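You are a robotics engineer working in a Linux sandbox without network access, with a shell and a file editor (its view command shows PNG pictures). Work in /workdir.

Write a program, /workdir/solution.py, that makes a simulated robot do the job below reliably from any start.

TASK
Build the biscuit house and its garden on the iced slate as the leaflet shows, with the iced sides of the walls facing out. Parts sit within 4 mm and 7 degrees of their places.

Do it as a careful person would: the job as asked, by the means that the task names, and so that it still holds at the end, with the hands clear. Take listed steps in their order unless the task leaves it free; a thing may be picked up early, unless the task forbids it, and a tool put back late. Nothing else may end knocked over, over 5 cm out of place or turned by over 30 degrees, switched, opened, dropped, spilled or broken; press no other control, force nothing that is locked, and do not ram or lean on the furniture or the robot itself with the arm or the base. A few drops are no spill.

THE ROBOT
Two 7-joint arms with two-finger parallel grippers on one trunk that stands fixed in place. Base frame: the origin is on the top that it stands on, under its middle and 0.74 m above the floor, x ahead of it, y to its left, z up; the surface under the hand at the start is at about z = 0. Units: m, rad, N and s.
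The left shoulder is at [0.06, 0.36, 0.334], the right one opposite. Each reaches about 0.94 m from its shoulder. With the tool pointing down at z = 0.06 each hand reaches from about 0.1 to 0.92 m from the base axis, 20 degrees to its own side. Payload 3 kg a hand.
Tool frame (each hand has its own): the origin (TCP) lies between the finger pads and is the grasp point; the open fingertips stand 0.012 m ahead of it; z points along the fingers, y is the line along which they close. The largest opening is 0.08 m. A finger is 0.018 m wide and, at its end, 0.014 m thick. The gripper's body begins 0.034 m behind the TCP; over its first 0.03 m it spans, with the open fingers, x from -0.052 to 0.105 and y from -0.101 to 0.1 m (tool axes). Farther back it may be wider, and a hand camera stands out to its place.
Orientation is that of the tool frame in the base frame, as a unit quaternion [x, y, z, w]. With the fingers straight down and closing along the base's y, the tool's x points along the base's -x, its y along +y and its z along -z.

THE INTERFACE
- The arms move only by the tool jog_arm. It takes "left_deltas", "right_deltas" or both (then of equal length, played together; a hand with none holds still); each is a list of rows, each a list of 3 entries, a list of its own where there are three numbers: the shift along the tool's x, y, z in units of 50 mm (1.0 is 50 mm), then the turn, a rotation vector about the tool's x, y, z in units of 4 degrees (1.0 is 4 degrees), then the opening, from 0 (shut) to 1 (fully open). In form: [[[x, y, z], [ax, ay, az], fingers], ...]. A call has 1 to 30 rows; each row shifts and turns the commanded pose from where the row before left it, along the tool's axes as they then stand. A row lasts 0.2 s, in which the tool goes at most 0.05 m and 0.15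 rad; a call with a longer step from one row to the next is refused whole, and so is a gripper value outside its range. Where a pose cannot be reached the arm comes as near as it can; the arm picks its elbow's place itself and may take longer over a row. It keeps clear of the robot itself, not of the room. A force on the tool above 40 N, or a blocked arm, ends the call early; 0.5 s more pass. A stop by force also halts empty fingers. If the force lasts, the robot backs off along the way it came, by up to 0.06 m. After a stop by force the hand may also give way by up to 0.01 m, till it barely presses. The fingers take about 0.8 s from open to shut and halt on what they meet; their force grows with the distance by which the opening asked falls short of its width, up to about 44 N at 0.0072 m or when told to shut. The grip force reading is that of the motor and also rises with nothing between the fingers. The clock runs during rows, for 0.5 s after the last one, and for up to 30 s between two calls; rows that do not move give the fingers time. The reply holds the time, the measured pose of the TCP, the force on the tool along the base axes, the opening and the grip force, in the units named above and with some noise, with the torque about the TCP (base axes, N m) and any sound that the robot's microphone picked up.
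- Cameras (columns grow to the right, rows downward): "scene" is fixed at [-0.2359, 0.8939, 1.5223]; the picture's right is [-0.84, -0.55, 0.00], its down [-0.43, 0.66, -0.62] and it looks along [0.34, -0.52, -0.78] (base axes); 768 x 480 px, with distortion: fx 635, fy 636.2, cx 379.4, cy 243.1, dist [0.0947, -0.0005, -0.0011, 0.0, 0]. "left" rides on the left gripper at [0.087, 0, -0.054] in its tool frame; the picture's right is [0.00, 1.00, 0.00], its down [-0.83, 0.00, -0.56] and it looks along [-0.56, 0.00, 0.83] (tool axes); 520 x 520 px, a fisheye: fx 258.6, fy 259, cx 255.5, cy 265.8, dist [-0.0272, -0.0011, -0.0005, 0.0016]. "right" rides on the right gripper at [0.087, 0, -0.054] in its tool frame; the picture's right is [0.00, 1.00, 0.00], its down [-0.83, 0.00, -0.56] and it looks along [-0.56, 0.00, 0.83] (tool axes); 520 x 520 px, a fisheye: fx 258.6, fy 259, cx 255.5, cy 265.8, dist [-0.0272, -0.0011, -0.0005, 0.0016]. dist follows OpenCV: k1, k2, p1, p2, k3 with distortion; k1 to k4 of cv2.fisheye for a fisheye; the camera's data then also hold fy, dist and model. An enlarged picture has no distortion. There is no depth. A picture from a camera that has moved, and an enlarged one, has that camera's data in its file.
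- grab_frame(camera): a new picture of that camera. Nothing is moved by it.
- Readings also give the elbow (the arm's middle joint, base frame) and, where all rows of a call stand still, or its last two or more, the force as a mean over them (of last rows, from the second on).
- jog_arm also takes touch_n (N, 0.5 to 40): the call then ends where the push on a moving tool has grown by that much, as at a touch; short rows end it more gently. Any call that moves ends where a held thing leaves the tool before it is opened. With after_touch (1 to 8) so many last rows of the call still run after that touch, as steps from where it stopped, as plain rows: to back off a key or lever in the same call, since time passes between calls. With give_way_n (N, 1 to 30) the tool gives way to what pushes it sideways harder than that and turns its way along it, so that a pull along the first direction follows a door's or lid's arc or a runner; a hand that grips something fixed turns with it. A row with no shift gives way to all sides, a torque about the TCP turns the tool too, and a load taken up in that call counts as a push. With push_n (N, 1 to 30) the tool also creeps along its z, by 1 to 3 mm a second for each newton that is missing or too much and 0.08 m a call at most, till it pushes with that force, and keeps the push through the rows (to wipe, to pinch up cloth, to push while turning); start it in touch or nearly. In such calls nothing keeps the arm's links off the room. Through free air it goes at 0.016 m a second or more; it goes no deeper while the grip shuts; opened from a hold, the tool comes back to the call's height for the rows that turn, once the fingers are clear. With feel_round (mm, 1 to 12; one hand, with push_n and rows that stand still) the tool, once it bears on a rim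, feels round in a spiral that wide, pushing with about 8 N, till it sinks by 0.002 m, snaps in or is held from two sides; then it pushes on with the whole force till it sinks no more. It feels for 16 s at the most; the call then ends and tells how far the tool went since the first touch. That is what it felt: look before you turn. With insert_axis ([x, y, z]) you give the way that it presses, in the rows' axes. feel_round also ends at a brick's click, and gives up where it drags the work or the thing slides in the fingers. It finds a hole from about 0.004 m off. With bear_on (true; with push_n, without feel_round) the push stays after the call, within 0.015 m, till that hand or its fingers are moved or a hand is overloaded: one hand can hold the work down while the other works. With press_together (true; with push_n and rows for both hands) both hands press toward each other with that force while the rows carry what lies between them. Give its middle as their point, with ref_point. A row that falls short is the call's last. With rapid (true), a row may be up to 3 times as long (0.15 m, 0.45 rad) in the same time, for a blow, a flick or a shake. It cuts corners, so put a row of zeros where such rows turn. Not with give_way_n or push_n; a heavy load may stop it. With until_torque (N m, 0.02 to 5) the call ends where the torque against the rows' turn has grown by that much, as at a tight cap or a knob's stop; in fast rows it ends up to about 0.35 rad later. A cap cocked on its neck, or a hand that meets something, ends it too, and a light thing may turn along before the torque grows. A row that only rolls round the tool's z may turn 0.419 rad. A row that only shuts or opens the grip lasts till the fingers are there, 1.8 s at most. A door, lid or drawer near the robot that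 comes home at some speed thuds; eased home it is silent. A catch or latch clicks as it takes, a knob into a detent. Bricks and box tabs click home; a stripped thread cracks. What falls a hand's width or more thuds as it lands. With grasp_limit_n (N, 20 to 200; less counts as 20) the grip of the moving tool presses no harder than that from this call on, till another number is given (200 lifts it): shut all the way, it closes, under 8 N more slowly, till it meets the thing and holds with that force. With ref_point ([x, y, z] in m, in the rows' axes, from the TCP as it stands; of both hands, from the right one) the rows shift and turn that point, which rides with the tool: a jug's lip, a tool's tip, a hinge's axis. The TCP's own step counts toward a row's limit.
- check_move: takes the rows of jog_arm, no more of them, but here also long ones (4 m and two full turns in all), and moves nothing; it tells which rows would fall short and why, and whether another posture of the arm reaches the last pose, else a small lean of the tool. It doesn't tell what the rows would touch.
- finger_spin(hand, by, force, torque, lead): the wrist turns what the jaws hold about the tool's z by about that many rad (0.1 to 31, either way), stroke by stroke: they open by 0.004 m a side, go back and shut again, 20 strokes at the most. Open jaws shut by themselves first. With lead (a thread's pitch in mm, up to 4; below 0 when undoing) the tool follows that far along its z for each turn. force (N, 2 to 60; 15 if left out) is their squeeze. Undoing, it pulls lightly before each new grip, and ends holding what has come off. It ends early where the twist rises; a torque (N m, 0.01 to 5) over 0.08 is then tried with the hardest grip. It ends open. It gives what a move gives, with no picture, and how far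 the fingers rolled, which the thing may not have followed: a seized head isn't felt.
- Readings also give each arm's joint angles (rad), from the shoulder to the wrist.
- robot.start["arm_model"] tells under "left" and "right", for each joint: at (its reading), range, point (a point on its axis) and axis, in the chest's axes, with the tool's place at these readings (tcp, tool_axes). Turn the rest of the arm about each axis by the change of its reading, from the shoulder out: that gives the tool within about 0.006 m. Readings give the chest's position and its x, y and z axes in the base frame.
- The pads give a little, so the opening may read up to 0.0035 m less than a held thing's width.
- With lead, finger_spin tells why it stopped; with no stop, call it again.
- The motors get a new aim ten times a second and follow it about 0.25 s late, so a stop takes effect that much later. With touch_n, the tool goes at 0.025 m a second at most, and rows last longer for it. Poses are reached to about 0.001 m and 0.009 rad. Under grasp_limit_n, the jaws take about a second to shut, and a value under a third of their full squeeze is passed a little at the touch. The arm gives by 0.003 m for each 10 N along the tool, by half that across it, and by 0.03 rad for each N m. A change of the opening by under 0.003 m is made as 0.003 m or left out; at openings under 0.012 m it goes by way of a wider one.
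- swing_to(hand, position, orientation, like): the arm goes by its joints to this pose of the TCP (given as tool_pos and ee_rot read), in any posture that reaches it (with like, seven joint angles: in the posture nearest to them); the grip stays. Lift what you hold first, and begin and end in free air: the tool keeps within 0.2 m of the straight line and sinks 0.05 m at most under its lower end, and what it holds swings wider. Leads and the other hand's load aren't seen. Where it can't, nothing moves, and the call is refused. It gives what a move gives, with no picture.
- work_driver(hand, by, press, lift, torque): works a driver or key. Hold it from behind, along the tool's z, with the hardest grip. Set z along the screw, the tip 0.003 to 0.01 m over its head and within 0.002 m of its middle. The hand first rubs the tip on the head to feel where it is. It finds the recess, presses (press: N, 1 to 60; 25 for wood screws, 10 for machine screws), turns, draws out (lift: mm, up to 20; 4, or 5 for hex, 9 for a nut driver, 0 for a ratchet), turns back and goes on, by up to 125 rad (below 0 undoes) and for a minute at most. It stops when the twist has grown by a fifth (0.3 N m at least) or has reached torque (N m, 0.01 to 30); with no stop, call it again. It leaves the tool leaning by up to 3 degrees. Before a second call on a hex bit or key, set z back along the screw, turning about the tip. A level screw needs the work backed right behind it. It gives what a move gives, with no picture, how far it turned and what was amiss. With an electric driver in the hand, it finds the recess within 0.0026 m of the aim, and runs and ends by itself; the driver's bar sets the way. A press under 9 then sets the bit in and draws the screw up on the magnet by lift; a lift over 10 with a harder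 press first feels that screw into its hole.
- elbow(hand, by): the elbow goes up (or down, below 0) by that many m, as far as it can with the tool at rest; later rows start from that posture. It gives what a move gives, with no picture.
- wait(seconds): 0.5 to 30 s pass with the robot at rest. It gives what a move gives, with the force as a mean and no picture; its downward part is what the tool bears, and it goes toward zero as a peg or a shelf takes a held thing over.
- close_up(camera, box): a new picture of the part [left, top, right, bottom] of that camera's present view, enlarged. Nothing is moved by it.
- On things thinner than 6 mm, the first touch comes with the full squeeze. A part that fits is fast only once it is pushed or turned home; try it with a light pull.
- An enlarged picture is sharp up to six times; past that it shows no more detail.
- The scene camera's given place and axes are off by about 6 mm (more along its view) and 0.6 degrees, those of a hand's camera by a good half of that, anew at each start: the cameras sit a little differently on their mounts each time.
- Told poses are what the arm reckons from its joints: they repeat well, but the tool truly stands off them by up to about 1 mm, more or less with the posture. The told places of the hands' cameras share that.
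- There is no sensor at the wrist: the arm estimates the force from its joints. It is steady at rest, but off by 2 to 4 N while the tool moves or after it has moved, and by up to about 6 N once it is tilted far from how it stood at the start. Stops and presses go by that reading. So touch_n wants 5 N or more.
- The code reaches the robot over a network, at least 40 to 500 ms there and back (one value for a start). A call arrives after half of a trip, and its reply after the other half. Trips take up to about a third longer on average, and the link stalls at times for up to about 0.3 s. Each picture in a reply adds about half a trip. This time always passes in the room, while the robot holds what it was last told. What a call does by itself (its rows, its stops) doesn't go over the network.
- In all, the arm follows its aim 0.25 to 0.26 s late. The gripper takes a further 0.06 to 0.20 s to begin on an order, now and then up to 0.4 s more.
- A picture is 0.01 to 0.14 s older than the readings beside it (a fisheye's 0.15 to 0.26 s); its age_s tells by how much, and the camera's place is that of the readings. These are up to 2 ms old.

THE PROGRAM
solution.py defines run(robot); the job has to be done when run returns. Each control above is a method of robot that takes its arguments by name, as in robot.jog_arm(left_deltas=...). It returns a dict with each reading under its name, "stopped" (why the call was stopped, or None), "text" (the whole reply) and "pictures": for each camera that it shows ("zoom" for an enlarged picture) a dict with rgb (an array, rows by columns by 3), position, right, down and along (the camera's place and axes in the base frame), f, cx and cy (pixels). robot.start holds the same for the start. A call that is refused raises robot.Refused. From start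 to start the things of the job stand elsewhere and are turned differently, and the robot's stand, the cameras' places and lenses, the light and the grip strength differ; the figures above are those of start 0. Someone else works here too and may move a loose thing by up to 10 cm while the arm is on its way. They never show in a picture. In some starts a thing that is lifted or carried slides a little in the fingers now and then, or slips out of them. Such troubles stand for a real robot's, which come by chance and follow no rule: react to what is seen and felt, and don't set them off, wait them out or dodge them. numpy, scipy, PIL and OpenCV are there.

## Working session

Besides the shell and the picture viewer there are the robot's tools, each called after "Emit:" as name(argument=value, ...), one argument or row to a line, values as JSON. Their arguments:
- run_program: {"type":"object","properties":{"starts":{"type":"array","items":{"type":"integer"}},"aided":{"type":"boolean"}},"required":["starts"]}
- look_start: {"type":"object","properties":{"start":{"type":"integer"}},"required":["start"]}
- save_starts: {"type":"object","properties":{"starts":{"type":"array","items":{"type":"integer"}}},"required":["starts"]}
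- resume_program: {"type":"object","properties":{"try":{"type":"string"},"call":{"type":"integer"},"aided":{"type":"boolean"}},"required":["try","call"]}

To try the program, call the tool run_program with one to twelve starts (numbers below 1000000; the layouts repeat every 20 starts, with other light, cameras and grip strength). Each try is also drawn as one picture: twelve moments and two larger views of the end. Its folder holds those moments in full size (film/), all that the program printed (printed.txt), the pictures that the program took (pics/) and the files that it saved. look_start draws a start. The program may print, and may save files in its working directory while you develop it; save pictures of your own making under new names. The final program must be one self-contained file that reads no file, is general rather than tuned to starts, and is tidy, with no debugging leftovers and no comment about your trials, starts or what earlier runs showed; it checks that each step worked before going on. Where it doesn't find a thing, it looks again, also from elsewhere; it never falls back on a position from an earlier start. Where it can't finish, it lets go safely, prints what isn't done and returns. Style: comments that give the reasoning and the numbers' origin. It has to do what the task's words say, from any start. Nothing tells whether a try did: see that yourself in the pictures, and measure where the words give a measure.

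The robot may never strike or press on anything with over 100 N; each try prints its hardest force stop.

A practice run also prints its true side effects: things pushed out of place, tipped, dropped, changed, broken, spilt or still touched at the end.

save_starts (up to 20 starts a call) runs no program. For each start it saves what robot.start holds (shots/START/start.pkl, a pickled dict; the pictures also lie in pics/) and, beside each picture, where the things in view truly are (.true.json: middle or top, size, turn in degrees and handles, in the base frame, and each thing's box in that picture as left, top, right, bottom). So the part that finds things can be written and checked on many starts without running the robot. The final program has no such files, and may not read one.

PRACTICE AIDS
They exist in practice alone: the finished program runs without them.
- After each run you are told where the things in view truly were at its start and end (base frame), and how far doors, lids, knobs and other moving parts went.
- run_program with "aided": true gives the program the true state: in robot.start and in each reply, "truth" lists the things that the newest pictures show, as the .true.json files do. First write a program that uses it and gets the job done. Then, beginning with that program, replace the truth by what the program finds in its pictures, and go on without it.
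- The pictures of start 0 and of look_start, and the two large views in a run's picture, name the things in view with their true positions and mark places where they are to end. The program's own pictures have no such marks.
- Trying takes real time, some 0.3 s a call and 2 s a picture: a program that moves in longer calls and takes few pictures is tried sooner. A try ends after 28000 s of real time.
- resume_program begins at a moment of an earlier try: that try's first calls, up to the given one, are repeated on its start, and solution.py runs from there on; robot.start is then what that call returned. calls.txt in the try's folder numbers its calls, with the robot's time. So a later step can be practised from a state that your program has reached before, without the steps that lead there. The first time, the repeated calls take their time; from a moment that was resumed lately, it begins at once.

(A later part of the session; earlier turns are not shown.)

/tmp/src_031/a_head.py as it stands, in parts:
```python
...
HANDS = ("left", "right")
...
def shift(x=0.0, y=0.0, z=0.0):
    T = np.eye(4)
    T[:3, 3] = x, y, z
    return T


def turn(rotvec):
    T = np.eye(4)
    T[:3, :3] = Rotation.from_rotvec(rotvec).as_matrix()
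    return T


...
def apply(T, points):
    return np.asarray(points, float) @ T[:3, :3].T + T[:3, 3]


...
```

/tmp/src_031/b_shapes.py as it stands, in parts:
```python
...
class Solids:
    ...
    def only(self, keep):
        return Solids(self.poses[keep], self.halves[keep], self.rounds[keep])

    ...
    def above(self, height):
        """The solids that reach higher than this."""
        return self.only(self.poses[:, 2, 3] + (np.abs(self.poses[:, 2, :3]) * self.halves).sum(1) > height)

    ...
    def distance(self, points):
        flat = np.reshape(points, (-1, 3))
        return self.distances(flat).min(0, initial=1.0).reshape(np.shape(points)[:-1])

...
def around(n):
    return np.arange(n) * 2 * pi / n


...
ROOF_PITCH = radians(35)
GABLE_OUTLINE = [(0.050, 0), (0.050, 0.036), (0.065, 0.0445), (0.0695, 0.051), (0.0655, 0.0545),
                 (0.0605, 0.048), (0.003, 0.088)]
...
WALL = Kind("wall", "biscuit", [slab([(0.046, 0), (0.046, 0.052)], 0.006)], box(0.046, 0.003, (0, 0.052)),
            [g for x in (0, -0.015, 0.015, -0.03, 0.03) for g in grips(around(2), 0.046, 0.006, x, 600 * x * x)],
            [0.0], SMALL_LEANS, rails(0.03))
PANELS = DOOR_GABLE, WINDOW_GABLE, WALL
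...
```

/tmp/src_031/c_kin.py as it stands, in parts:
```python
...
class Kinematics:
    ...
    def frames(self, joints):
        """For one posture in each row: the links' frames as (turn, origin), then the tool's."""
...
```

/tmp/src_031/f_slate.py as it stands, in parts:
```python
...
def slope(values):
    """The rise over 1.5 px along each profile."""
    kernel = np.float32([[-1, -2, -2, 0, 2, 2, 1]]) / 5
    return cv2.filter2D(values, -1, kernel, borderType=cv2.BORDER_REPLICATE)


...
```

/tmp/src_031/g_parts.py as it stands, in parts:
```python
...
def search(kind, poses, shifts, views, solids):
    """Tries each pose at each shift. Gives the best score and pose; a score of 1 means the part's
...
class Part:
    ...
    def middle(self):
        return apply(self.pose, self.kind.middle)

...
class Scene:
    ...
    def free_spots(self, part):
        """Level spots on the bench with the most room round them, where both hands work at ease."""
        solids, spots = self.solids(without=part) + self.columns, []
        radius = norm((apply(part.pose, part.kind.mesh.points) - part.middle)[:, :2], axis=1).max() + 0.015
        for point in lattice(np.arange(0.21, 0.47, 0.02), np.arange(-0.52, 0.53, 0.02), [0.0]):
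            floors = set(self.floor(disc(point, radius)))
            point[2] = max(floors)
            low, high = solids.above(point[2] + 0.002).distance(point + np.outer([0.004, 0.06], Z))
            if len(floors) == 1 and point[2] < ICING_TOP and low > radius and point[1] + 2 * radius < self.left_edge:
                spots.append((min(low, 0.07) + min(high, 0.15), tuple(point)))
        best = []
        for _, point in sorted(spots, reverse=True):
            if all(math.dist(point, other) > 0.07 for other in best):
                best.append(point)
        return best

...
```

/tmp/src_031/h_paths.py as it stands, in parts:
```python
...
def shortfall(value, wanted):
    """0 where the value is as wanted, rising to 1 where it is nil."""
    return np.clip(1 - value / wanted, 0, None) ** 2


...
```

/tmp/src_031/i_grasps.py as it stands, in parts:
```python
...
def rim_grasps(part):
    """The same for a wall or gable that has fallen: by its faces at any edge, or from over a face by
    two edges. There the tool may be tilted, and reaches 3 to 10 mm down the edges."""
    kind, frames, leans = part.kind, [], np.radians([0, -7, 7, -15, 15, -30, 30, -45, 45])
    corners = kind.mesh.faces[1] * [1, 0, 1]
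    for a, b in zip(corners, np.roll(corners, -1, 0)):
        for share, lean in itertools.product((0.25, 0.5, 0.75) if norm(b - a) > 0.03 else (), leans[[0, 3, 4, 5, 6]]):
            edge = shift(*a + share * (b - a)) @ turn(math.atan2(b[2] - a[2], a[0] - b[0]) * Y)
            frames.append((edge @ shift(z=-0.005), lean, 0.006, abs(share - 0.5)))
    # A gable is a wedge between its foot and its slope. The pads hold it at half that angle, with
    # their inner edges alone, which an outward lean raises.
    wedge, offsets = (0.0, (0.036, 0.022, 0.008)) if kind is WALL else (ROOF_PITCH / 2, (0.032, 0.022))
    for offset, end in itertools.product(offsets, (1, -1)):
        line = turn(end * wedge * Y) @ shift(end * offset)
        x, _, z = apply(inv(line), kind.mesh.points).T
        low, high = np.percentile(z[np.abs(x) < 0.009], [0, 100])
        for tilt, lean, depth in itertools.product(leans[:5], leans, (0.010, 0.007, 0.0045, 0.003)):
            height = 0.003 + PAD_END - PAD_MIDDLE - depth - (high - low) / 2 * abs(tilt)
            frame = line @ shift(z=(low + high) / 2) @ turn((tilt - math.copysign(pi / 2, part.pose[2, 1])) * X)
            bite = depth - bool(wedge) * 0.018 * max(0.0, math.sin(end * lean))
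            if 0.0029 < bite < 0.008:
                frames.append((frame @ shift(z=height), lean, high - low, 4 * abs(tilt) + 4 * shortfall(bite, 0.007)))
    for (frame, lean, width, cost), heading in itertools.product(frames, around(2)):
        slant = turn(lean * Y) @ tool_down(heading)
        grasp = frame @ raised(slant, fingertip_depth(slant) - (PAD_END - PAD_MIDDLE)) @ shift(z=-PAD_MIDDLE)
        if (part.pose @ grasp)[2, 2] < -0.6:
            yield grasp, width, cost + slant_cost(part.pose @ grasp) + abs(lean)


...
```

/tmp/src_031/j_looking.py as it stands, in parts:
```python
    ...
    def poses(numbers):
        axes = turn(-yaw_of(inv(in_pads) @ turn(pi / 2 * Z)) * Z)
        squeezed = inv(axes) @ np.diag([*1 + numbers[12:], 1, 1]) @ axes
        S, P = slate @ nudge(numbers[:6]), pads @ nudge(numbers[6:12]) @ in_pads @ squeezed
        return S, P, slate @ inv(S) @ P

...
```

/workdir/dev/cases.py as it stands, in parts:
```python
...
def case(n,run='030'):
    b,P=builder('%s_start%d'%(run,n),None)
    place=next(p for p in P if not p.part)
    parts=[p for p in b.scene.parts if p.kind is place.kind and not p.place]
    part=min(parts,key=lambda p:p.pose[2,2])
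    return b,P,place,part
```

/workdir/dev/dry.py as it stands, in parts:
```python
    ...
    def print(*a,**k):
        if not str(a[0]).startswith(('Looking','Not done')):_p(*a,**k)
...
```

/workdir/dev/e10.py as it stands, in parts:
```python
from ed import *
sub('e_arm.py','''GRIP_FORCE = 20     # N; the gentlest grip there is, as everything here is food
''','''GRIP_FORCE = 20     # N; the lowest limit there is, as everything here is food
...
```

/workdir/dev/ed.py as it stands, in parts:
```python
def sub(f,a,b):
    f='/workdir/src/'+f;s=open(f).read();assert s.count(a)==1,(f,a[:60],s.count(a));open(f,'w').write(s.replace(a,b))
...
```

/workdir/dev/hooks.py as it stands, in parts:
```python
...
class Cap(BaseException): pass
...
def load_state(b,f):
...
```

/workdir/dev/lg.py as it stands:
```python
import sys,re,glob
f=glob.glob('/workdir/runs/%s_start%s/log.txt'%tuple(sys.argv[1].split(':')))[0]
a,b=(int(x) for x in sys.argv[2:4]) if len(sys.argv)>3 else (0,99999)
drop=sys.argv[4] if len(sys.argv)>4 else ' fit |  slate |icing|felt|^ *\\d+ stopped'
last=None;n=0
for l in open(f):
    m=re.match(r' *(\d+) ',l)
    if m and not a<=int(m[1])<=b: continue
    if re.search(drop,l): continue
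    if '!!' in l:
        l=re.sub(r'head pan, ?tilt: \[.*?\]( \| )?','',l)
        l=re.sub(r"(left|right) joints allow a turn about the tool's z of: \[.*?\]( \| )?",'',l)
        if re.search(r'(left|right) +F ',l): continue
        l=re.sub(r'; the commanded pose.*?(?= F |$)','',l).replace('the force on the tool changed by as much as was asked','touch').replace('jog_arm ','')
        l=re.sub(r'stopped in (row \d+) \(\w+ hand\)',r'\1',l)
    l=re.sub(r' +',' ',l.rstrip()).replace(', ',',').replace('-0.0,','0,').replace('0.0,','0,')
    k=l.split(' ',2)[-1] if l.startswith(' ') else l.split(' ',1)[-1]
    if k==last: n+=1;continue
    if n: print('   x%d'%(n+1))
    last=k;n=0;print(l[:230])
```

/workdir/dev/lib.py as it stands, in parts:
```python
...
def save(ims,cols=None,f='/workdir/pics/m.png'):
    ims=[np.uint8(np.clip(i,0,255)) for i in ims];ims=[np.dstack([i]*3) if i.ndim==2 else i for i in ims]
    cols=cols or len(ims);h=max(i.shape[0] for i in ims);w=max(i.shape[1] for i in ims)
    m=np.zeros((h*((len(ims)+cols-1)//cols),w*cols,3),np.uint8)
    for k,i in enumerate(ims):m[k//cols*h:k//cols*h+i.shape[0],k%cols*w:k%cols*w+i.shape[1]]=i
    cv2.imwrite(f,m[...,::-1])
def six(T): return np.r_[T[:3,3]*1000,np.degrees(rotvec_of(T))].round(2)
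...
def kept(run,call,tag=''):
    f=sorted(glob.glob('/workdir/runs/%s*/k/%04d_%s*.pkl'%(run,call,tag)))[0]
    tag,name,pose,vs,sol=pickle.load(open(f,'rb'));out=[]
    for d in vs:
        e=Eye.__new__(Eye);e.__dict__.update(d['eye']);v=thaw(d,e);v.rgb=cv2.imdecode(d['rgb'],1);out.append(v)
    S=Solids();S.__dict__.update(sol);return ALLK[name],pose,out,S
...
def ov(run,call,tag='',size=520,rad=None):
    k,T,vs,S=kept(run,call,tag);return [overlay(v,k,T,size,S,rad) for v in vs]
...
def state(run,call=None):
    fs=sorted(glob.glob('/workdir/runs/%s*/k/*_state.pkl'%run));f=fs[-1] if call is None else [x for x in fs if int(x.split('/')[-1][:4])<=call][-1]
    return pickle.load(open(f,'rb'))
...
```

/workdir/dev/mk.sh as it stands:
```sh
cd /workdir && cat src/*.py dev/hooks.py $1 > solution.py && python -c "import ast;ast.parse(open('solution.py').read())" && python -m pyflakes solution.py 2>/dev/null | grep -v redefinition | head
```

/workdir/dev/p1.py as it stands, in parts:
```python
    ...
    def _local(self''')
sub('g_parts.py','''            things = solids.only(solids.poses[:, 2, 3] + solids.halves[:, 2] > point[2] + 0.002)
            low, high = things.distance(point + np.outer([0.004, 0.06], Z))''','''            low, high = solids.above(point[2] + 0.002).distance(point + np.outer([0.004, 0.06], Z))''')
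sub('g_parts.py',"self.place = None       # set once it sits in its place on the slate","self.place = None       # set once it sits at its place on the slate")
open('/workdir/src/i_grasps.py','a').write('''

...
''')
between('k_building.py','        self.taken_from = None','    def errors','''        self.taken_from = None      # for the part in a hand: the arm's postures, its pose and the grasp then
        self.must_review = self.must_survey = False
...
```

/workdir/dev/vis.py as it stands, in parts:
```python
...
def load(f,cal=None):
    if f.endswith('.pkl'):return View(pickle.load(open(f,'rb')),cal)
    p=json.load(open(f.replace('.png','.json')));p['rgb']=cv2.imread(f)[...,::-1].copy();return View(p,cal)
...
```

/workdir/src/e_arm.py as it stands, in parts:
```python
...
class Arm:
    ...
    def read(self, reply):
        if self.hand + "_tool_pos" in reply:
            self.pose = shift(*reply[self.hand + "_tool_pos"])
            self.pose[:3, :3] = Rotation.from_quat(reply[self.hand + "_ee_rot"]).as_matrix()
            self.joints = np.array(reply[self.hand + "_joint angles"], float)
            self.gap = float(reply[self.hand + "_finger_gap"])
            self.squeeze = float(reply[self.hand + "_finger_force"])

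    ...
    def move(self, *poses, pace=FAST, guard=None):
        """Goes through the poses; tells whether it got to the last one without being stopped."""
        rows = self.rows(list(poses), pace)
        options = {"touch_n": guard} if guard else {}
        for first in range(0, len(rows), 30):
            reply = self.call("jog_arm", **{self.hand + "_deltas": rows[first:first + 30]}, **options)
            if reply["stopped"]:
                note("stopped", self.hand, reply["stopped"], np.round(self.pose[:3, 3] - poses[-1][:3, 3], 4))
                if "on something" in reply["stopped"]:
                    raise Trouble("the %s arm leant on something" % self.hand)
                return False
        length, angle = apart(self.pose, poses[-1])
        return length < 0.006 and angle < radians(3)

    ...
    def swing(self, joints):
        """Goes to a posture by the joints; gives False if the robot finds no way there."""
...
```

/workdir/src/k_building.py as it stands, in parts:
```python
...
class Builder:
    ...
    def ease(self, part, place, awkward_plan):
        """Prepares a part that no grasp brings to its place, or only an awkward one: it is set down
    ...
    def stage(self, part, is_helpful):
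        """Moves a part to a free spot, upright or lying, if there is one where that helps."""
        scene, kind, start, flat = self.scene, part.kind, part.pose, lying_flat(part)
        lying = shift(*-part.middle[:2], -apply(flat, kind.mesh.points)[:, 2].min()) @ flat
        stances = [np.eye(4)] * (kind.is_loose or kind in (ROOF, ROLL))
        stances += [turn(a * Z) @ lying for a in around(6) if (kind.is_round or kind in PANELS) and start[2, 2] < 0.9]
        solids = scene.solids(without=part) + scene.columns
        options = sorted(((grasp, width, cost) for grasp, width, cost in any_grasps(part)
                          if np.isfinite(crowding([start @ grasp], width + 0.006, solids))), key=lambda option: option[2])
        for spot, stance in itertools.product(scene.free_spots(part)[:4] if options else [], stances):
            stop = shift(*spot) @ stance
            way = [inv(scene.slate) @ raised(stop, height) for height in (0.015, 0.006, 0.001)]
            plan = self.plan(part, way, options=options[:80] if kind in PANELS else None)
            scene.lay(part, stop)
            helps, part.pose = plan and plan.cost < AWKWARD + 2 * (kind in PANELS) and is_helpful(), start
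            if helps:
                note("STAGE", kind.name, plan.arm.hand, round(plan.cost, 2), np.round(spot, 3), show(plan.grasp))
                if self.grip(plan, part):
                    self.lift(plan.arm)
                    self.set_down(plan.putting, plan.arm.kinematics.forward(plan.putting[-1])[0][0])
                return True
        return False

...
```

```bash
cd /workdir && export OMP_NUM_THREADS=1 && python - <<'E'
import sys;sys.path.insert(0,'dev')
from ed import *
sub('i_grasps.py','''    # A gable is a wedge between its foot and its slope. The pads hold it at half that angle, with
    # their inner edges alone, which an outward lean raises.
    wedge, offsets = (0.0, (0.036, 0.022, 0.008)) if kind is WALL else (ROOF_PITCH / 2, (0.032, 0.022))
    for offset, end in itertools.product(offsets, (1, -1)):
''','''    # A gable is a wedge between its foot and its slope, which the pads hold at half that angle; failing
    # that, they take a hook, 2 mm off the slope. Only their inner edges bear, which an outward lean raises.
    lines = ([(0.0, offset, False) for offset in (0.036, 0.022, 0.008)] if kind is WALL else
             [(ROOF_PITCH / 2, 0.032, False), (ROOF_PITCH / 2, 0.022, False), (ROOF_PITCH - pi / 2, 0.085, True)])
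    for (wedge, offset, is_hook), end in itertools.product(lines, (1, -1)):
''')
sub('i_grasps.py','''itertools.product(leans[:5], leans, (0.010''','''itertools.product(leans[:5], leans[:3] if is_hook else leans, (0.010''')
sub('i_grasps.py','''                frames.append((frame @ shift(z=height), lean, high - low, 4 * abs(tilt) + 4 * shortfall(bite, 0.007)))''',
'''                frames.append((frame @ shift(z=height), lean, high - low,
                               4 * abs(tilt) + 4 * shortfall(bite, 0.007) + is_hook))''')
sub('g_parts.py','''        """Level spots on the bench with the most room round them, where both hands work at ease."""
        solids, spots = self.solids(without=part) + self.columns, []
''','''        """Level spots on the bench with the most room round them, where both hands work at ease.
        A wall or gable is too large for those; across a pair of rails, its edges are free all round."""
        solids, spots = self.solids(without=part) + self.columns, []
        if part.kind in PANELS:
            racks = self.racks.only((self.racks.halves == WALL.rack.halves).all(1))
            return sorted(racks.poses[:, :3, 3] + racks.halves * Z, key=lambda top: -solids.above(0.05).distance(top))
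''')
sub('k_building.py','''        lying = shift(*-part.middle[:2], -apply(flat, kind.mesh.points)[:, 2].min()) @ flat
''','''        points = apply(flat, kind.mesh.points)
        lying = shift(*-points.mean(0)[:2], -points[:, 2].min()) @ flat
''')
sub('k_building.py','''for a in around(6) if (kind.is_round''','''for a in around(8) if (kind.is_round''')
sub('e_arm.py','''        if reply["stopped"]:
            back =''','''        if "left the tool" in (reply["stopped"] or ""):     # a part that was given up has fallen at last
            return self.swing(joints)
        if reply["stopped"]:
            back =''')
s=open('/tmp/e.py').read().replace("case(n)","case(n,'031' if n>100 else '030')")
open('/tmp/e.py','w').write(s)
E
(timeout 550 python /tmp/e.py 117 88 81 85 > /tmp/e1.txt 2>&1 &) ; timeout 550 python /tmp/e.py 89 84 86 > /tmp/e2.txt 2>&1; sleep 60; cat /tmp/e1.txt /tmp/e2.txt
```

```text
117 round window gable [ 340. -118.   21.  101.   11.    9.]
   PLAN round window gable left 5.08 [-71.  10.  53.  66.  41. -40.]
   t 6
88 wall [340. 238.  13.  59.  64.  78.]
   STAGE wall left 4.67 [0.394 0.403 0.018] [ -34.   10.   27.  -28. -116.  103.]
   t 14
   PLAN wall left 3.81 [-38.  11.  26.  88.  24.  24.]
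   t 23
81 door gable [334. 191.  12. -38.  39. -85.]
   STAGE door gable left 3.86 [0.395 0.302 0.018] [-69.  -9.  56. -92.  46.  41.]
   t 32
   PLAN door gable left 4.86 [-71.  -8.  54. -72.  53.  32.]
   t 45
85 round window gable [410. 284.  15. -52.  77. -86.]
   PLAN round window gable left 5.86 [ -71.   -9.   54.  -56.  -83. -108.]
   t 8
89 wall [394. 175.  17. -81.  64. -85.]
   STAGE wall left 0.73 [0.395 0.402 0.018] [ -22.   -9.   26.    8. -124. -124.]
   t 16
   PLAN wall left 3.85 [-38. -11.  26.  30. 110. 110.]
   t 26
84 wall [ 365.   22.   43.  -35. -102. -114.]
   STAGE wall right 0.73 [0.387 0.272 0.018] [-22.   9.  26.  90.  -6.  -6.]
   t 13
   PLAN wall left 2.86 [-38.  11.  26.  88.  24.  24.]
   t 21
86 wall [354. 137.  29. -67.  73. -72.]
   SHOVE [0.   0.15 0.  ]
   t 19
   PLAN wall left 3.71 [  38.  -11.   26.   30. -110. -110.]
   t 30
```

```bash
cd /workdir && grep -l load_state dev/p*.py; cat dev/p11.py | head -30; cat dev/p12.py
```

```text
START=int(os.getcwd().split('start')[-1].split('_')[0])
CAP[0]=2400
class Done(Trouble):pass
CUR=[None,0]
def g(self): return '%.1f %.1f'%(1000*self.gap,self.squeeze)
def true(self,name):
    r=self.call('grab_frame',camera=self.hand)
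    t=r['truth'];t=t.get('things',t) if isinstance(t,dict) else t
    if isinstance(t,dict): t=sum((v if isinstance(v,list) else v.get('things',[]) for v in t.values()),[])
    x=[x for x in t if x['name']==name]
    return x and x[0]['centre']
_pinch=Arm.pinch
def roof(self,os_):
    for i in range(8):
        self.set_fingers(os_[0]);a=g(self);self.rest();b=g(self)
        if i==0:
            T=self.pose.copy();self.move(raised(T,.03),pace=SLOW);self.move(raised(T,.05),raised(T,.03));b+=' up '+g(self)+str(true(self,'biscuit roof'));self.move(T,pace=SLOW)
        note('X roof',a,'|',b);self.set_fingers(os_[0]+0.012)
    self.move(backed_off(self.pose,0.06));raise Done()
def trial(self,T,aim,tag):
    part=CUR[0]
    self.move(backed_off(T,0.06));self.set_exactly(aim+0.007);self.move(backed_off(T,0.02));self.settle(backed_off(T,0.02),0.0007);self.move(T,pace=SLOW,guard=GUARD)
    _pinch(self,[aim+0.002,aim+0.001,aim]);a=g(self);S=self.pose.copy();G=inv(S)@part.pose
    def look():
        v=self.snap(apply(self.pose@G,part.kind.mesh.points));keep('x',part.kind,self.pose@G,[v],Solids())
        t=true(self,'wafer roll') if part.kind is ROLL else None
        return '%.2f'%agreement([match_part(part.kind,self.pose@G,v,0.001,Solids())],self.pose@G),t and round(1000*(t[2]-0.024-(self.pose[2,3]-S[2,3])),1)
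    self.move(raised(S,0.008),pace=SLOW);t1=look()
    self.move(raised(S,0.014),raised(S,0.008),raised(S,0.014),raised(S,0.008));self.call('wait',seconds=25)

MAXT[0]=7;CAP[0]=6600
N=int(os.getcwd().split('start')[-1].split('_')[0]);RNG=np.random.default_rng(N)
DROPS={80:[0,7],81:[1,13],82:[2,4],84:[3,6],85:[0,12],86:[2],87:[1,15],88:[3,7],89:[2,5],97:[1,9]}.get(N,[])
_deliver=Builder.deliver
def deliver(self,plan,place):
    i=self.places.index(place)
    if i in DROPS:
        DROPS.remove(i);arm=plan.arm;self.lift(arm)
        d=self.scene.slate[:2,3]-arm.pose[:2,3];d=unit(d)*min(norm(d),RNG.uniform(.04,.25))+RNG.uniform(-.02,.02,2)
        T=shift(*d)@arm.pose@turn(.12*X*RNG.choice([-1,1]))
        self.pilot.go(arm.other,PARKING[1]);arm.move(T)
        arm.load=None;arm.set_fingers(arm.gap+.03);note('DROP',place.kind.name,show(arm.pose));raise Trouble('released')
    return _deliver(self,plan,place)
Builder.deliver=deliver
```

```bash
cd /workdir && cat > dev/p14.py <<'E'

import glob
RESUME=eval(open('/workdir/dev/resume.txt').read())   # run dir, state call, places to finish
MAXT[0]=5
def prepare(self):
    f=[x for x in sorted(glob.glob('/workdir/runs/%s/k/*_state.pkl'%RESUME[0])) if int(x.split('/')[-1][:4])<=RESUME[1]][-1]
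    load_state(self,f)
Builder.prepare=prepare
_fill2=Builder.fill
def fill2(self,place):
    if self.places.index(place)>=RESUME[2]: raise Cap()
    return _fill2(self,place)
Builder.fill=fill2
_run2=run
def run(robot):
    s=dict(robot.start);s.update(robot.wait(seconds=.5));s['pictures']={h:robot.grab_frame(camera=h)['pictures'][h] for h in HANDS}
    if 'arm_model' not in s: print('no model');s['arm_model']=pickle.load(open('/workdir/shots/0/start.pkl','rb'))['arm_model']
    robot.start=s;_run2(robot)
E
echo "('031_start117',328,2)" > dev/resume.txt; sh dev/mk.sh dev/p14.py
```

```text
(no output)
```

Emit:
resume_program(
  try="031_start117",
  call=328,
)

```text
start 117: the program ran to its end; ended at 1596 s after 534 calls; force stops 0; side effects: none; picture: runs/033_start117/film.png
truly, at the start (base frame, m): iced slate middle [0.281, -0.042, 0.014], turned -168.0 degrees; door gable middle [0.345, 0.302, 0.054], turned -90.0 degrees; biscuit wall middle [0.345, 0.173, 0.036], turned -90.0 degrees; biscuit roof middle [0.37, -0.265, 0.031], turned -90.0 degrees; biscuit fence middle [0.275, 0.338, 0.026], turned -90.0 degrees; round window gable middle [0.41, 0.302, 0.054], turned -90.0 degrees; biscuit wall middle [0.41, 0.173, 0.036], turned -90.0 degrees; biscuit roof middle [0.37, -0.36, 0.031], turned -90.0 degrees; biscuit fence middle [0.275, 0.258, 0.026], turned -90.0 degrees; wafer roll middle [0.209, 0.295, 0.024], turned 0.0 degrees; sugar snowman middle [0.153, 0.225, 0.024], turned 91.0 degrees; chocolate stick middle [0.41, -0.445, 0.046], turned -90.0 degrees; large star biscuit middle [0.233, -0.23, 0.016], turned -113.0 degrees; medium star biscuit middle [0.23, -0.393, 0.016], turned -90.0 degrees; small star biscuit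 middle [0.23, -0.332, 0.016], turned -90.0 degrees; tiny star biscuit middle [0.23, -0.45, 0.016], turned -90.0 degrees
truly, at the end (base frame, m): iced slate middle [0.28, -0.028, 0.014], turned -169.0 degrees; door gable middle [0.317, 0.004, 0.06], turned -169.0 degrees; biscuit wall middle [0.345, 0.173, 0.036], turned -90.0 degrees; biscuit roof middle [0.373, -0.276, 0.031], turned -103.0 degrees; biscuit fence middle [0.275, 0.338, 0.026], turned -90.0 degrees; round window gable middle [0.382, -0.176, 0.009], turned -42.0 degrees; biscuit wall middle [0.41, 0.173, 0.036], turned -90.0 degrees; biscuit roof middle [0.369, -0.364, 0.031], turned -95.0 degrees; biscuit fence middle [0.275, 0.258, 0.026], turned -90.0 degrees; wafer roll middle [0.209, 0.295, 0.024], turned 0.0 degrees; sugar snowman middle [0.153, 0.225, 0.024], turned 91.0 degrees; chocolate stick middle [0.41, -0.445, 0.046], turned -90.0 degrees; large star biscuit middle [0.231, 0.18, 0.016], turned 180.0 degrees; medium star biscuit middle [0.23, -0.393, 0.016], turned -90.0 degrees; small star biscuit middle [0.23, -0.332, 0.016], turned -90.0 degrees; tiny star biscuit middle [0.23, -0.45, 0.016], turned -90.0 degrees
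Looking again: the hands can't meet.
Looking again: the other hand did not get hold of the round window gable.
Looking again: the hands can't meet.
Looking again: the hands can't meet.
Looking again: the fingers did not get hold of the round window gable.
Looking again: no grasp suits the round window gable.
dev cap
```

```bash
cd /workdir && python dev/lg.py 033:117 0 999 ' fit |  slate |icing|^ *\d+ stopped|exact|pinch|watcher|held|fallen|remeasure|JUDGE|loose'; python - <<'E'
import sys;sys.path.insert(0,'/workdir/dev')
from lib import *
ims=[]
for f in sorted(glob.glob('runs/033_start117/k/*')):
    c,tag=f.split('/')[-1].split('_')[:2]
    if tag in('aloft','offered'): ims+=ov('033_start117',int(c),tag,400);print(c,tag)
save(ims[:8],4)
E
```

```text
 0 cwd /workdir/runs/033_start117 layout 17
 0 == FILL round window gable clock 0 real 433
 0 PLAN round window gable left 5.08 [-71.2 10.4 53.4 66.0 40.8 -39.6]
 8 confirm round window gable 0.65 0.89 [-0.1 0.2 0.0 0.7 -0.3 0.1]
 13 grip 0.0048 0.005540110718224953 [-0.2 -0.1 -0.5 0.2 0.1 0.4]
 13 OFFER round window gable left 5.08 [-71.2 10.4 53.4 66.0 40.8 -39.6] [21.8 0.0 72.4 -0.0 -150.0 -0.0]
 17 refused it found no way there; nothing moved left [ 0.253 -0.372 0.766 2.36 0.096 0.487 -1.044] [-0.4416 0.7364 1.2976 2.5196 -0.2502 -0.2155 -1.918 ] [-1.646 0.199 -0.061 1.503 0.014 1.401 -0.007]
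 20 aloft 0.56 [-2.9 0.8 0.2 -8.0 1.5 8.5]
 21 TROUBLE the hands can't meet
 23 refused it found no way there; nothing moved left [-0.442 0.374 1.103 2.529 -0.337 0.01 -1.567] [ 0.0482 -0.5986 0.8688 2.5082 -0.3983 1.0427 -0.5446] [-1.644 0.202 -0.063 1.496 0.014 1.405 -0.009]
 37 == FILL round window gable clock 679.8 real 524
 37 SET DOWN round window gable
 94 == FILL round window gable clock 778.8 real 621
 94 PLAN round window gable left 5.6 [-71.2 10.4 53.4 48.7 -78.8 109.5]
 102 confirm round window gable 0.37 0.85 [6.9 -0.5 -2.4 0.4 -0.7 -0.0]
 102 == FILL round window gable clock 798.8 real 642
 102 PLAN round window gable left 5.36 [-71.2 10.4 53.4 48.7 -78.8 109.5]
 106 confirm round window gable 0.72 0.95 [-6.5 2.5 2.5 1.4 0.6 0.9]
 106 == FILL round window gable clock 809.8 real 656
 106 PLAN round window gable left 5.68 [-71.2 10.4 53.4 48.7 -78.8 109.5]
 110 confirm round window gable 0.71 0.92 [0.4 0.3 -0.1 0.0 0.0 -0.1]
 114 grip 0.005 0.005540110718224953 [0.3 0.1 0.4 0.2 -0.0 0.2]
 114 OFFER round window gable left 5.68 [-71.2 10.4 53.4 48.7 -78.8 109.5] [21.8 0.0 72.4 -0.0 -150.0 -0.0]
 121 aloft 0.4 [0.5 1.8 1.4 -5.2 -1.1 4.8]
 124 TAKE 2.1 [-71.4 10.0 53.7 48.8 -78.8 109.8] [21.8 0.0 72.4 -0.0 -150.0 -0.0]
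 126 offered 0.23 [0.9 0.5 -1.1 0.2 0.0 -0.3]
 129 offered 0.2 [0.0 -0.0 -0.1 0.0 0.0 0.2]
 130 !! right row 9: touch F [2.6,-0.5,1.6] gap 0.0302
 131 took 0.0 [-1.2 -0.0 -2.4 -0.3 -0.1 -0.1]
 133 TROUBLE the other hand did not get hold of the round window gable
 144 == FILL round window gable clock 885.5 real 751
 144 SET DOWN round window gable
 200 == FILL round window gable clock 982.7 real 850
 200 PLAN round window gable left 6.03 [-71.2 10.4 53.4 66.0 40.8 -39.6]
 207 confirm round window gable 0.62 0.89 [-0.8 1.3 1.2 1.6 1.4 0.7]
 211 grip 0.0048 0.005540110718224953 [-0.1 -0.2 -0.2 -0.0 0.1 -0.1]
 211 OFFER round window gable left 6.03 [-71.2 10.4 53.4 66.0 40.8 -39.6] [21.8 0.0 72.4 -0.0 -150.0 -0.0]
 217 aloft 0.73 [-4.9 -0.0 -1.5 -10.2 3.4 10.4]
 218 TROUBLE the hands can't meet
 220 refused it found no way there; nothing moved left [-0.415 0.37 1.075 2.508 -0.379 0.024 -1.609] [ 0.0473 -0.5989 0.8688 2.5082 -0.3993 1.0427 -0.5404] [-1.648 0.202 -0.059 1.497 0.012 1.403 -0.005]
 235 == FILL round window gable clock 1057.5 real 932
 235 SET DOWN round window gable
 290 == FILL round window gable clock 1157.0 real 1022
 290 PLAN round window gable right 6.47 [-71.3 9.4 53.9 68.8 46.7 -35.8]
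 295 confirm round window gable 0.65 0.9 [-0.1 3.9 1.1 2.2 0.2 0.2]
 298 grip 0.0048 0.005540110718224953 [-0.2 -0.1 -0.2 -0.1 0.1 -0.4]
 298 OFFER round window gable right 6.47 [-71.3 9.4 53.9 68.8 46.7 -35.8] [21.8 0.0 72.4 -0.0 -150.0 -0.0]
 301 refused it found no way there; nothing moved right [ 0.956 -0.124 -0.124 2.705 2.852 -0.38 -0.01 ] [-0.1252 0.104 0.6228 2.3487 1.3515 0.7324 -1.0531] [ 0.051 -0.705 -0.199 2.822 -0.15 1.019 -1.417]
 302 refused it found no way there; nothing moved right [ 0.956 -0.124 -0.124 2.705 2.852 -0.38 -0.01 ] [ 0.4154 -0.01 0.2494 2.5269 2.1017 0.1762 -0.5316] [ 0.051 -0.705 -0.199 2.822 -0.15 1.019 -1.417]
 306 aloft 0.65 [-3.9 -0.2 0.2 -10.4 2.5 10.4]
 307 TROUBLE the hands can't meet
 321 == FILL round window gable clock 1217.2 real 1094
 321 SET DOWN round window gable
 329 refused it found no way there; nothing moved right [ 0.44 -0.136 -0.241 2.674 1.632 0.468 0.457] [ 1.2663 -0.1132 -0.3251 2.7067 2.7155 -0.4239 0.2236] [-0.497 -0.801 -0.005 2.599 -0.002 1.302 0.002]
 333 !! right right hand out of reach,approached as far as the arm can: row 17 (row 17: joint 1 at its end (1 is at the shoulder); short by 0.004 m and 0.0 rad) F [2.0,-0.8,1.5] gap 0.0046
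 338 !! right right hand out of reach,approached as far as the arm can: row 1,2 (row 1: joint 1 at its end (1 is at the shoulder); short by 0.0 m and 0.0 rad) F [1.4,-0.6,0.1] gap 0.0046
 338 felt ['chest position: [-0.0001,0.0001,0.334]','chest axes: [[1.0,0,0.0],[0,1.0,0.0],[0,0,1.0]]']
 384 == FILL round window gable clock 1341.5 real 1224
 384 PLAN round window gable left 2.13 [-42.6 9.0 27.3 10.7 113.7 -115.9]
 391 confirm round window gable 0.8 0.97 [0.3 -1.5 0.1 -0.8 0.0 0.2]
 394 grip 0.0 0.06271089788584659 [-0.2 0.0 -0.2 -0.1 -0.1 -0.2]
 397 TROUBLE the fingers did not get hold of the round window gable
 487 == FILL round window gable clock 1530.0 real 1404
 487 == FILL door gable clock 1530.0 real 1406
 501 == FILL door gable clock 1554.4 real 1424
 501 PLAN door gable right 0.24 [-0.6 -0.0 82.9 179.3 -0.0 15.7]
 504 confirm door gable 0.78 0.95 [-2.2 1.3 -0.0 0.2 -0.8 0.0]
 507 grip 0.0052 0.006 [0.1 0.7 -0.3 0.1 -0.1 -0.2]
 523 !! right row 7: touch F [0.7,-0.9,1.2] gap 0.0052
 526 seated door gable [0.1 -0.3 -1.3 0.2 0.1 0.1]
 531 == FILL round window gable clock 1595.2 real 1482
 531 TROUBLE no grasp suits the round window gable
 532 CAP
 532 END real 1489 cpu 150 MB 450
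0020 aloft
0121 aloft
0126 offered
0129 offered
0217 aloft
0306 aloft
```

View /workdir/pics/m.png

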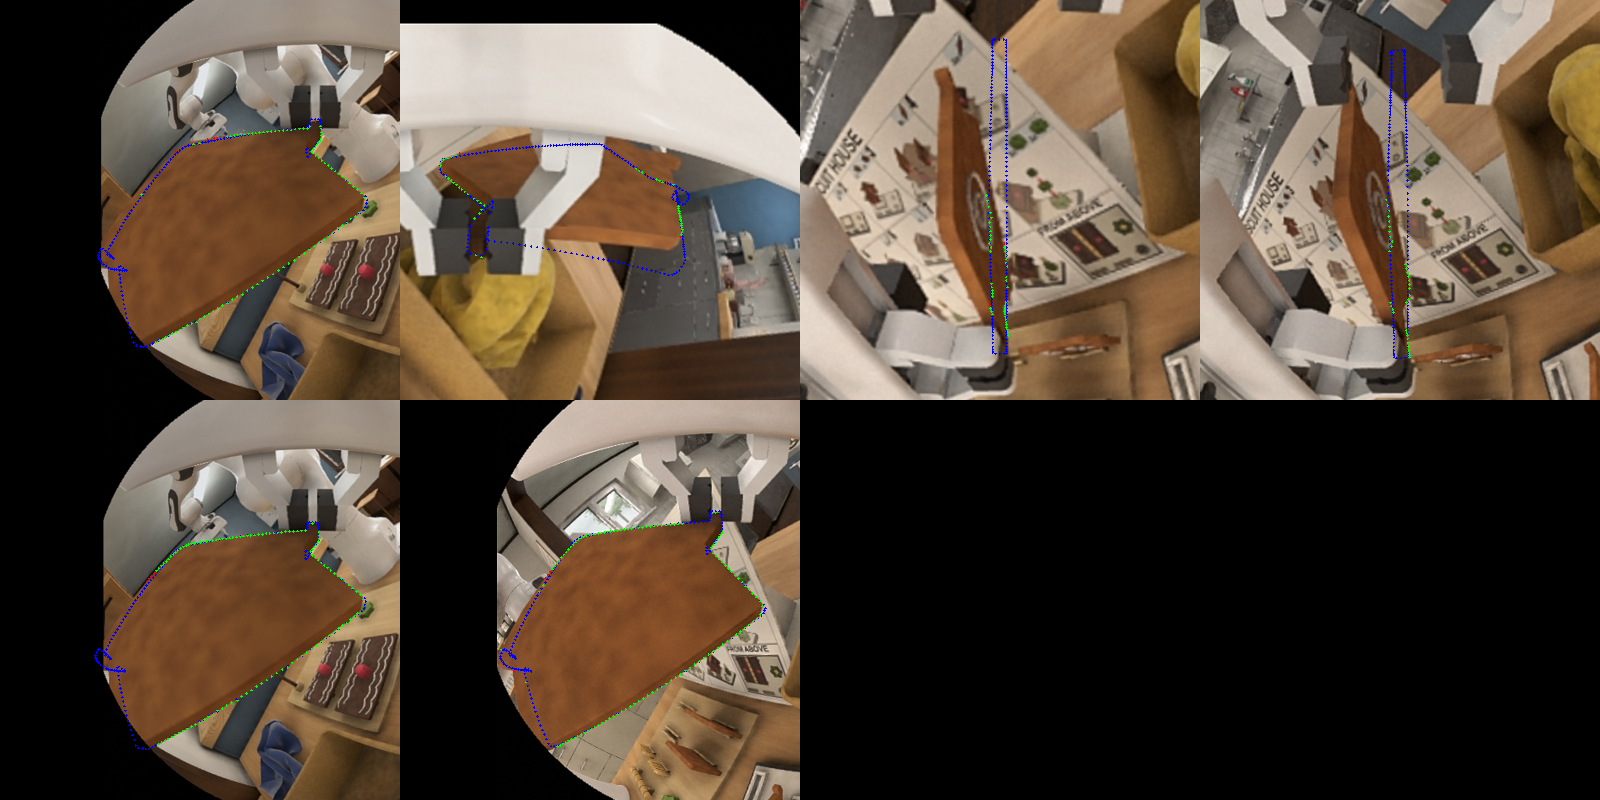

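```bash
cd /workdir && python dev/lg.py 033:117 321 502 'icing|^ *\d+ stopped|exact|watcher|held|fallen|loose|False$|fit (wall|fence|.*star|sn|ch|me|wa)' | cut -c1-150;  awk '$1>=333 && $1<=342 || $1>=391 && $1<=397' runs/033_start117/trace.txt | sed 's/\] \[[^]]*\] None/]/' | cut -c1-120; python - <<'E'
import sys;sys.path.insert(0,'/workdir/dev')
from lib import *
for c in(321,384,487): print(six(state('033_start117',c)['slate']))
k,T,vs,S=kept('033_start117',391,'confirm');print(six(T))
save(ov('033_start117',391,'confirm',600,.12))
E
```

```text
 321 slate views [np.float64(0.92),np.float64(0.97),np.float64(0.99)]
 321 remeasure door gable 0.92 [0.0 -0.2 -1.2 0.2 0.1 -0.3]
 321 JUDGE door gable [0.0 -0.2 -1.2 0.2 0.1 -0.3] [0.0012 0.0065] True
 321 == FILL round window gable clock 1217.2 real 1094
 321 SET DOWN round window gable
 329 refused it found no way there; nothing moved right [ 0.44 -0.136 -0.241 2.674 1.632 0.468 0.457] [ 1.2663 -0.1132 -0.3251 2.7067 2.7155 -0.4239 0
 333 !! right right hand out of reach,approached as far as the arm can: row 17 (row 17: joint 1 at its end (1 is at the shoulder); short by 0.004 m an
 338 !! right right hand out of reach,approached as far as the arm can: row 1,2 (row 1: joint 1 at its end (1 is at the shoulder); short by 0.0 m and 
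 338 felt ['chest position: [-0.0001,0.0001,0.334]','chest axes: [[1.0,0,0.0],[0,1.0,0.0],[0,0,1.0]]']
 377 fit door gable 0.56 [ 0.3256 -0.1156 0.0301] True
 377 fit roof 0.51 [ 0.3703 -0.3602 0.0195] True
 377 fit roof 0.49 [ 0.3703 -0.2654 0.0194] True
 384 == FILL round window gable clock 1341.5 real 1224
 384 PLAN round window gable left 2.13 [-42.6 9.0 27.3 10.7 113.7 -115.9]
 391 confirm round window gable 0.8 0.97 [0.3 -1.5 0.1 -0.8 0.0 0.2]
 394 pinch 0 0.0 0.1
 394 grip 0.0 0.06271089788584659 [-0.2 0.0 -0.2 -0.1 -0.1 -0.2]
 397 TROUBLE the fingers did not get hold of the round window gable
 416 slate views [np.float64(0.44),np.float64(0.46),np.float64(0.76),np.float64(0.88)]
 416 remeasure door gable 0.96 [0.0 1.0 -0.1 11.9 -0.1 0.0]
 448 fit roof 0.53 [ 0.3694 -0.3639 0.0197] True
 448 fit roof 0.5 [ 0.373 -0.2765 0.0197] True
 448 fit door gable 0.57 [ 0.4123 -0.144 0.0064] True
 480 fit door gable 0.36 [0.3172 0.0012 0.0161] True
 487 == FILL round window gable clock 1530.0 real 1404
 487 == FILL door gable clock 1530.0 real 1406
 501 slate views [np.float64(0.92),np.float64(0.97),np.float64(0.91),np.float64(0.96)]
 501 remeasure door gable 0.99 [-0.0 1.2 -0.3 12.6 -0.0 -0.0]
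 501 == FILL door gable clock 1554.4 real 1424
 501 PLAN door gable right 0.24 [-0.6 -0.0 82.9 179.3 -0.0 15.7]
333 1246.5 1130 jog_arm right [279.8 -185.8 52.5 -144.3 -86.1 -9.1] 0.0046 [2.0, -0.8, 1.5] ['right hand out of reach, a
334 1247.3 1131 jog_arm right [279.0 -186.1 52.1 -144.2 -86.1 -8.3] 0.0046 [0.9, -0.4, 0.6] []
335 1248.1 1132 jog_arm right [279.0 -186.0 52.1 -144.3 -85.8 -8.4] 0.0046 [1.0, -0.4, 0.8] []
336 1249.0 1133 jog_arm right [278.2 -184.8 51.7 -144.3 -85.8 -8.3] 0.0046 [1.3, -0.5, 1.2] []
337 1255.6 1139 jog_arm right [269.2 -181.8 39.3 -143.1 -85.5 -4.2] 0.0046 [1.8, -0.4, 1.2] []
338 1268.2 1153 jog_arm right [268.0 -180.7 39.7 -143.1 -85.5 -4.2] 0.0046 [1.4, -0.6, 0.1] ['right hand out of reach, a
339 1270.2 1155 jog_arm right [268.0 -180.8 39.7 -143.1 -85.5 -4.2] 0.0156 [1.3, -0.4, 0.6] []
340 1272.2 1156 jog_arm right [272.8 -183.8 63.3 -143.1 -85.5 -4.2] 0.0156 [0.5, -0.8, -0.2] []
341 1273.4 1157 jog_arm right [278.0 -185.8 98.4 -143.2 -85.7 -4.4] 0.0156 [0.6, -0.2, -0.5] []
342 1275.4 1159 swing_to left [328.1 245.0 234.8 -23.6 178.3 0.0] [-0.215 -0.867  0.716  2.948  0.628  1.018  0.195] [-0
391 1360.0 1242 close_up left [285.7 -167.9 89.1 15.4 175.7 27.3] 0.0728 None 
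392 1361.3 1243 jog_arm left [286.2 -157.2 54.9 15.1 175.3 26.3] 0.0728 [0.6, -0.1, -0.6] []
393 1363.4 1244 jog_arm left [288.4 -150.2 30.9 15.1 175.4 26.5] 0.0728 [0.6, -0.1, 0.0] []
394 1367.0 1248 jog_arm left [288.2 -150.2 31.2 15.0 175.3 26.3] 0.0 [0.3, -1.2, -1.2] []
395 1369.1 1249 jog_arm left [288.2 -150.1 31.1 15.0 175.3 26.3] 0.0724 [0.2, -1.2, -1.2] []
396 1371.1 1250 jog_arm left [286.5 -157.4 55.1 15.0 175.3 26.3] 0.0724 [0.2, -1.1, -1.8] []
397 1372.1 1251 jog_arm left [285.0 -167.4 88.2 15.0 175.3 26.3] 0.0724 [0.2, -0.1, -0.8] []
[ 281.83  -42.26    0.     -0.     -0.   -168.17]
[ 281.83  -42.26    0.     -0.     -0.   -168.17]
[ 280.54  -28.36    0.     -0.     -0.   -168.55]
[ 325.78 -115.25   30.03  107.89    8.83    5.12]
```

View /workdir/pics/m.png

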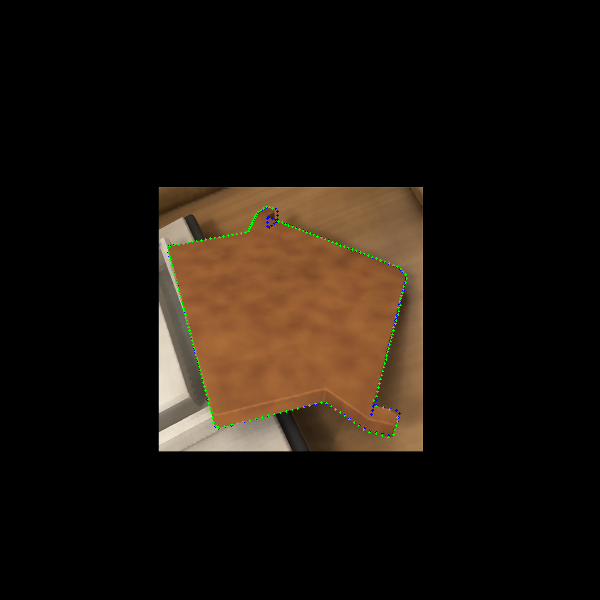

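```bash
cd /workdir && python - <<'E'
import sys;sys.path.insert(0,'/workdir/dev')
from lib import *
for f in sorted(glob.glob('runs/0[23]*/log.txt')):
    last=None;L=open(f).read().splitlines()
    for i,l in enumerate(L):
        if ' PLAN ' in l or 'STAGE' in l: last=l
        if ' confirm' in l: conf=int(l.split()[0])
        if '  grip ' in l and last and 'gable' in last and float(l.split()[3])>.03:
            run=f.split('/')[1];k,T,vs,S=kept(run,conf,'confirm');g=np.array(re.findall(r'\[([^\]]*)\]',last)[-1].split(),float);G=shift(*g[:3]/1000)@turn(np.radians(g[3:]))
            nxt=[x for x in L[i+1:i+14] if re.search('aloft|SLIP|TROUBLE',x)][:1]
            s=np.sign(T[2,1]);print(run,'w %.4f gap %s'%(float(l.split()[3]),l.split()[2]),'tilt %.0f'%np.degrees(np.arccos(abs(T[2,1]))),'tip',(1000*apply(G,.012*Z)*[1,s,1]).round(1),'axis',(G[:3,2]*[1,s,1]).round(2),nxt and nxt[0][5:60])
E
```

```text
030_start80 w 0.0627 gap 0.0 tilt 7 tip [ 0.   0.  69.5] axis [ 0.  0. -1.] TROUBLE the fingers did not get hold of the round windo
030_start80 w 0.0627 gap 0.0 tilt 3 tip [ 0.   0.  69.5] axis [ 0.  0. -1.] TROUBLE the fingers did not get hold of the round windo
030_start80 w 0.0627 gap 0.0582 tilt 2 tip [ 0.   0.  69.5] axis [ 0.  0. -1.]  aloft 0.78 [4.5 -3.4 3.0 1.2 -2.4 -2.3]
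030_start87 w 0.0687 gap 0.0 tilt 1 tip [-1.5 -0.  71.1] axis [-0.17 -0.   -0.98] TROUBLE the fingers did not get hold of the door gable
030_start97 w 0.0687 gap 0.0404 tilt 0 tip [ 0.  -0.  69.5] axis [ 0. -0. -1.] TROUBLE the fingers did not get hold of the door gable
030_start97 w 0.0627 gap 0.0244 tilt 0 tip [ 0.  -0.  69.5] axis [ 0. -0. -1.] TROUBLE the fingers did not get hold of the door gable
030_start97 w 0.0627 gap 0.0 tilt 1 tip [ 0.  -0.  69.5] axis [ 0. -0. -1.] TROUBLE the fingers did not get hold of the door gable
030_start97 w 0.0627 gap 0.0515 tilt 0 tip [ 0.  -0.  69.5] axis [ 0. -0. -1.]  aloft 0.36 [-2.6 0.5 3.2 3.3 2.4 -0.9]
030_start97 w 0.0627 gap 0.0566 tilt 1 tip [ 0.   0.  69.5] axis [ 0.  0. -1.]  aloft 0.66 [14.3 0.2 7.2 5.6 -7.1 -3.6]
033_start117 w 0.0627 gap 0.0 tilt 18 tip [-41.2  -2.9  27.7] axis [ 0.12 -0.99  0.04] TROUBLE the fingers did not get hold of the round windo
```

```bash
cd /workdir && python - <<'E'
import sys;sys.path.insert(0,'/workdir/dev')
from lib import *
O=np.array(GABLE_OUTLINE+[(-x,z) for x,z in GABLE_OUTLINE[::-1]])*1000
P=np.concatenate([np.linspace(a,b,400) for a,b in zip(O,np.roll(O,-1,0))])
offs=np.arange(30,62,1.5)
print('   ',' '.join('%4.1f'%o for o in offs))
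for th in range(-4,36,2):
    t=np.radians(th);x=P[:,0]*np.cos(t)-P[:,1]*np.sin(t);z=P[:,0]*np.sin(t)+P[:,1]*np.cos(t)
    print('%3d'%th,' '.join('%4.1f'%np.ptp(z[abs(x-o)<9]) if (abs(x-o)<9).any() else '    ' for o in offs))
E
```

```text
    30.0 31.5 33.0 34.5 36.0 37.5 39.0 40.5 42.0 43.5 45.0 46.5 48.0 49.5 51.0 52.5 54.0 55.5 57.0 58.5 60.0 61.5
 -4 80.7 79.6 78.5 77.4 76.3 75.2 74.1 73.0 71.8 70.6 69.4 68.2 67.0 65.8 64.5 63.3 62.1 60.9 59.7 58.5 41.2 20.1
 -2 77.9 76.9 75.8 74.7 73.7 72.6 71.5 70.5 69.4 68.2 67.2 66.0 64.9 63.7 62.7 61.5 60.3 59.3 58.1 57.0 26.3 18.1
  0 75.5 74.4 73.4 72.3 71.3 70.3 69.2 68.2 67.0 66.0 65.0 63.9 62.9 61.8 60.8 59.7 58.7 57.7 56.6 55.6 17.9 17.1
  2 73.7 72.6 71.6 70.6 69.6 68.6 67.6 66.5 65.5 64.5 63.5 62.5 61.5 60.4 59.4 58.4 57.4 56.3 55.3 55.0 17.6 16.7
  4 72.0 71.0 70.0 69.0 68.1 67.1 66.1 65.1 64.1 63.1 62.1 61.1 60.1 59.1 58.1 57.1 56.1 55.7 55.6 55.5 17.1 16.1
  6 70.6 69.6 68.6 67.6 66.7 65.7 64.7 63.7 62.8 61.8 60.8 59.8 58.8 57.8 56.8 56.5 56.3 56.1 56.0 55.8 16.4 15.3
  8 69.2 68.3 67.3 66.4 65.4 64.4 63.4 62.4 61.5 60.5 59.5 58.6 57.6 57.4 57.2 57.0 56.8 56.5 56.3 56.1 15.5 14.3
 10 68.0 67.1 66.1 65.1 64.2 63.2 62.2 61.2 60.3 59.4 58.4 58.4 58.1 57.9 57.6 57.4 57.1 56.8 56.6 15.5 14.3 13.0
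 12 66.9 65.9 65.0 64.0 63.1 62.1 61.2 60.3 59.3 59.1 59.2 58.9 58.6 58.3 58.0 57.7 57.3 57.0 56.7 14.2 12.8 11.5
 14 65.9 64.8 63.9 63.0 62.1 61.1 60.2 59.2 60.5 60.1 59.7 59.4 59.0 58.6 58.2 57.8 57.5 57.1 56.8 12.5 10.7  8.2
 16 64.9 63.9 63.0 62.0 61.1 60.2 61.8 61.4 60.9 60.5 60.1 59.6 59.2 58.8 58.4 57.9 57.5 57.1 56.6  9.7  6.0  0.8
 18 64.0 63.1 62.1 61.2 62.0 62.7 62.3 61.8 61.3 60.8 60.3 59.9 59.3 58.9 58.4 57.9 57.4 56.5  8.6  3.1          
 20 63.2 62.2 61.9 64.3 63.7 63.2 62.7 62.1 61.6 61.1 60.5 59.9 59.3 58.8 58.3 57.5 56.4 55.3                    
 22 62.5 65.9 65.4 64.7 64.1 63.5 62.9 62.3 61.7 61.1 60.5 59.9 59.2 58.6 57.4 56.4 55.2                         
 24 67.0 66.4 65.7 65.1 64.3 63.7 63.0 62.3 61.7 61.0 60.4 59.7 58.6 57.5 56.4  5.8  1.7                         
 26 67.4 66.7 65.9 65.2 64.5 63.7 63.0 62.3 61.6 60.8 59.8 58.7 57.5 11.2  7.4  3.6                              
 28 67.6 66.8 66.1 65.3 64.5 63.6 62.8 62.1 61.1 59.9 58.8 16.0 12.3  8.7  5.0  1.4                              
 30 67.7 66.9 66.0 65.2 64.3 63.5 62.5 61.3 60.1 59.0 16.7 13.3  9.8  6.3  2.8                                   
 32 67.7 66.8 65.9 64.9 63.9 62.8 61.6 60.4 20.8 17.5 14.2 10.9  7.6  4.0  0.7                                   
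 34 67.6 66.6 65.5 64.3 63.1 61.9 24.6 21.3 18.1 14.9 11.7  8.5  5.1  1.9                                        
```

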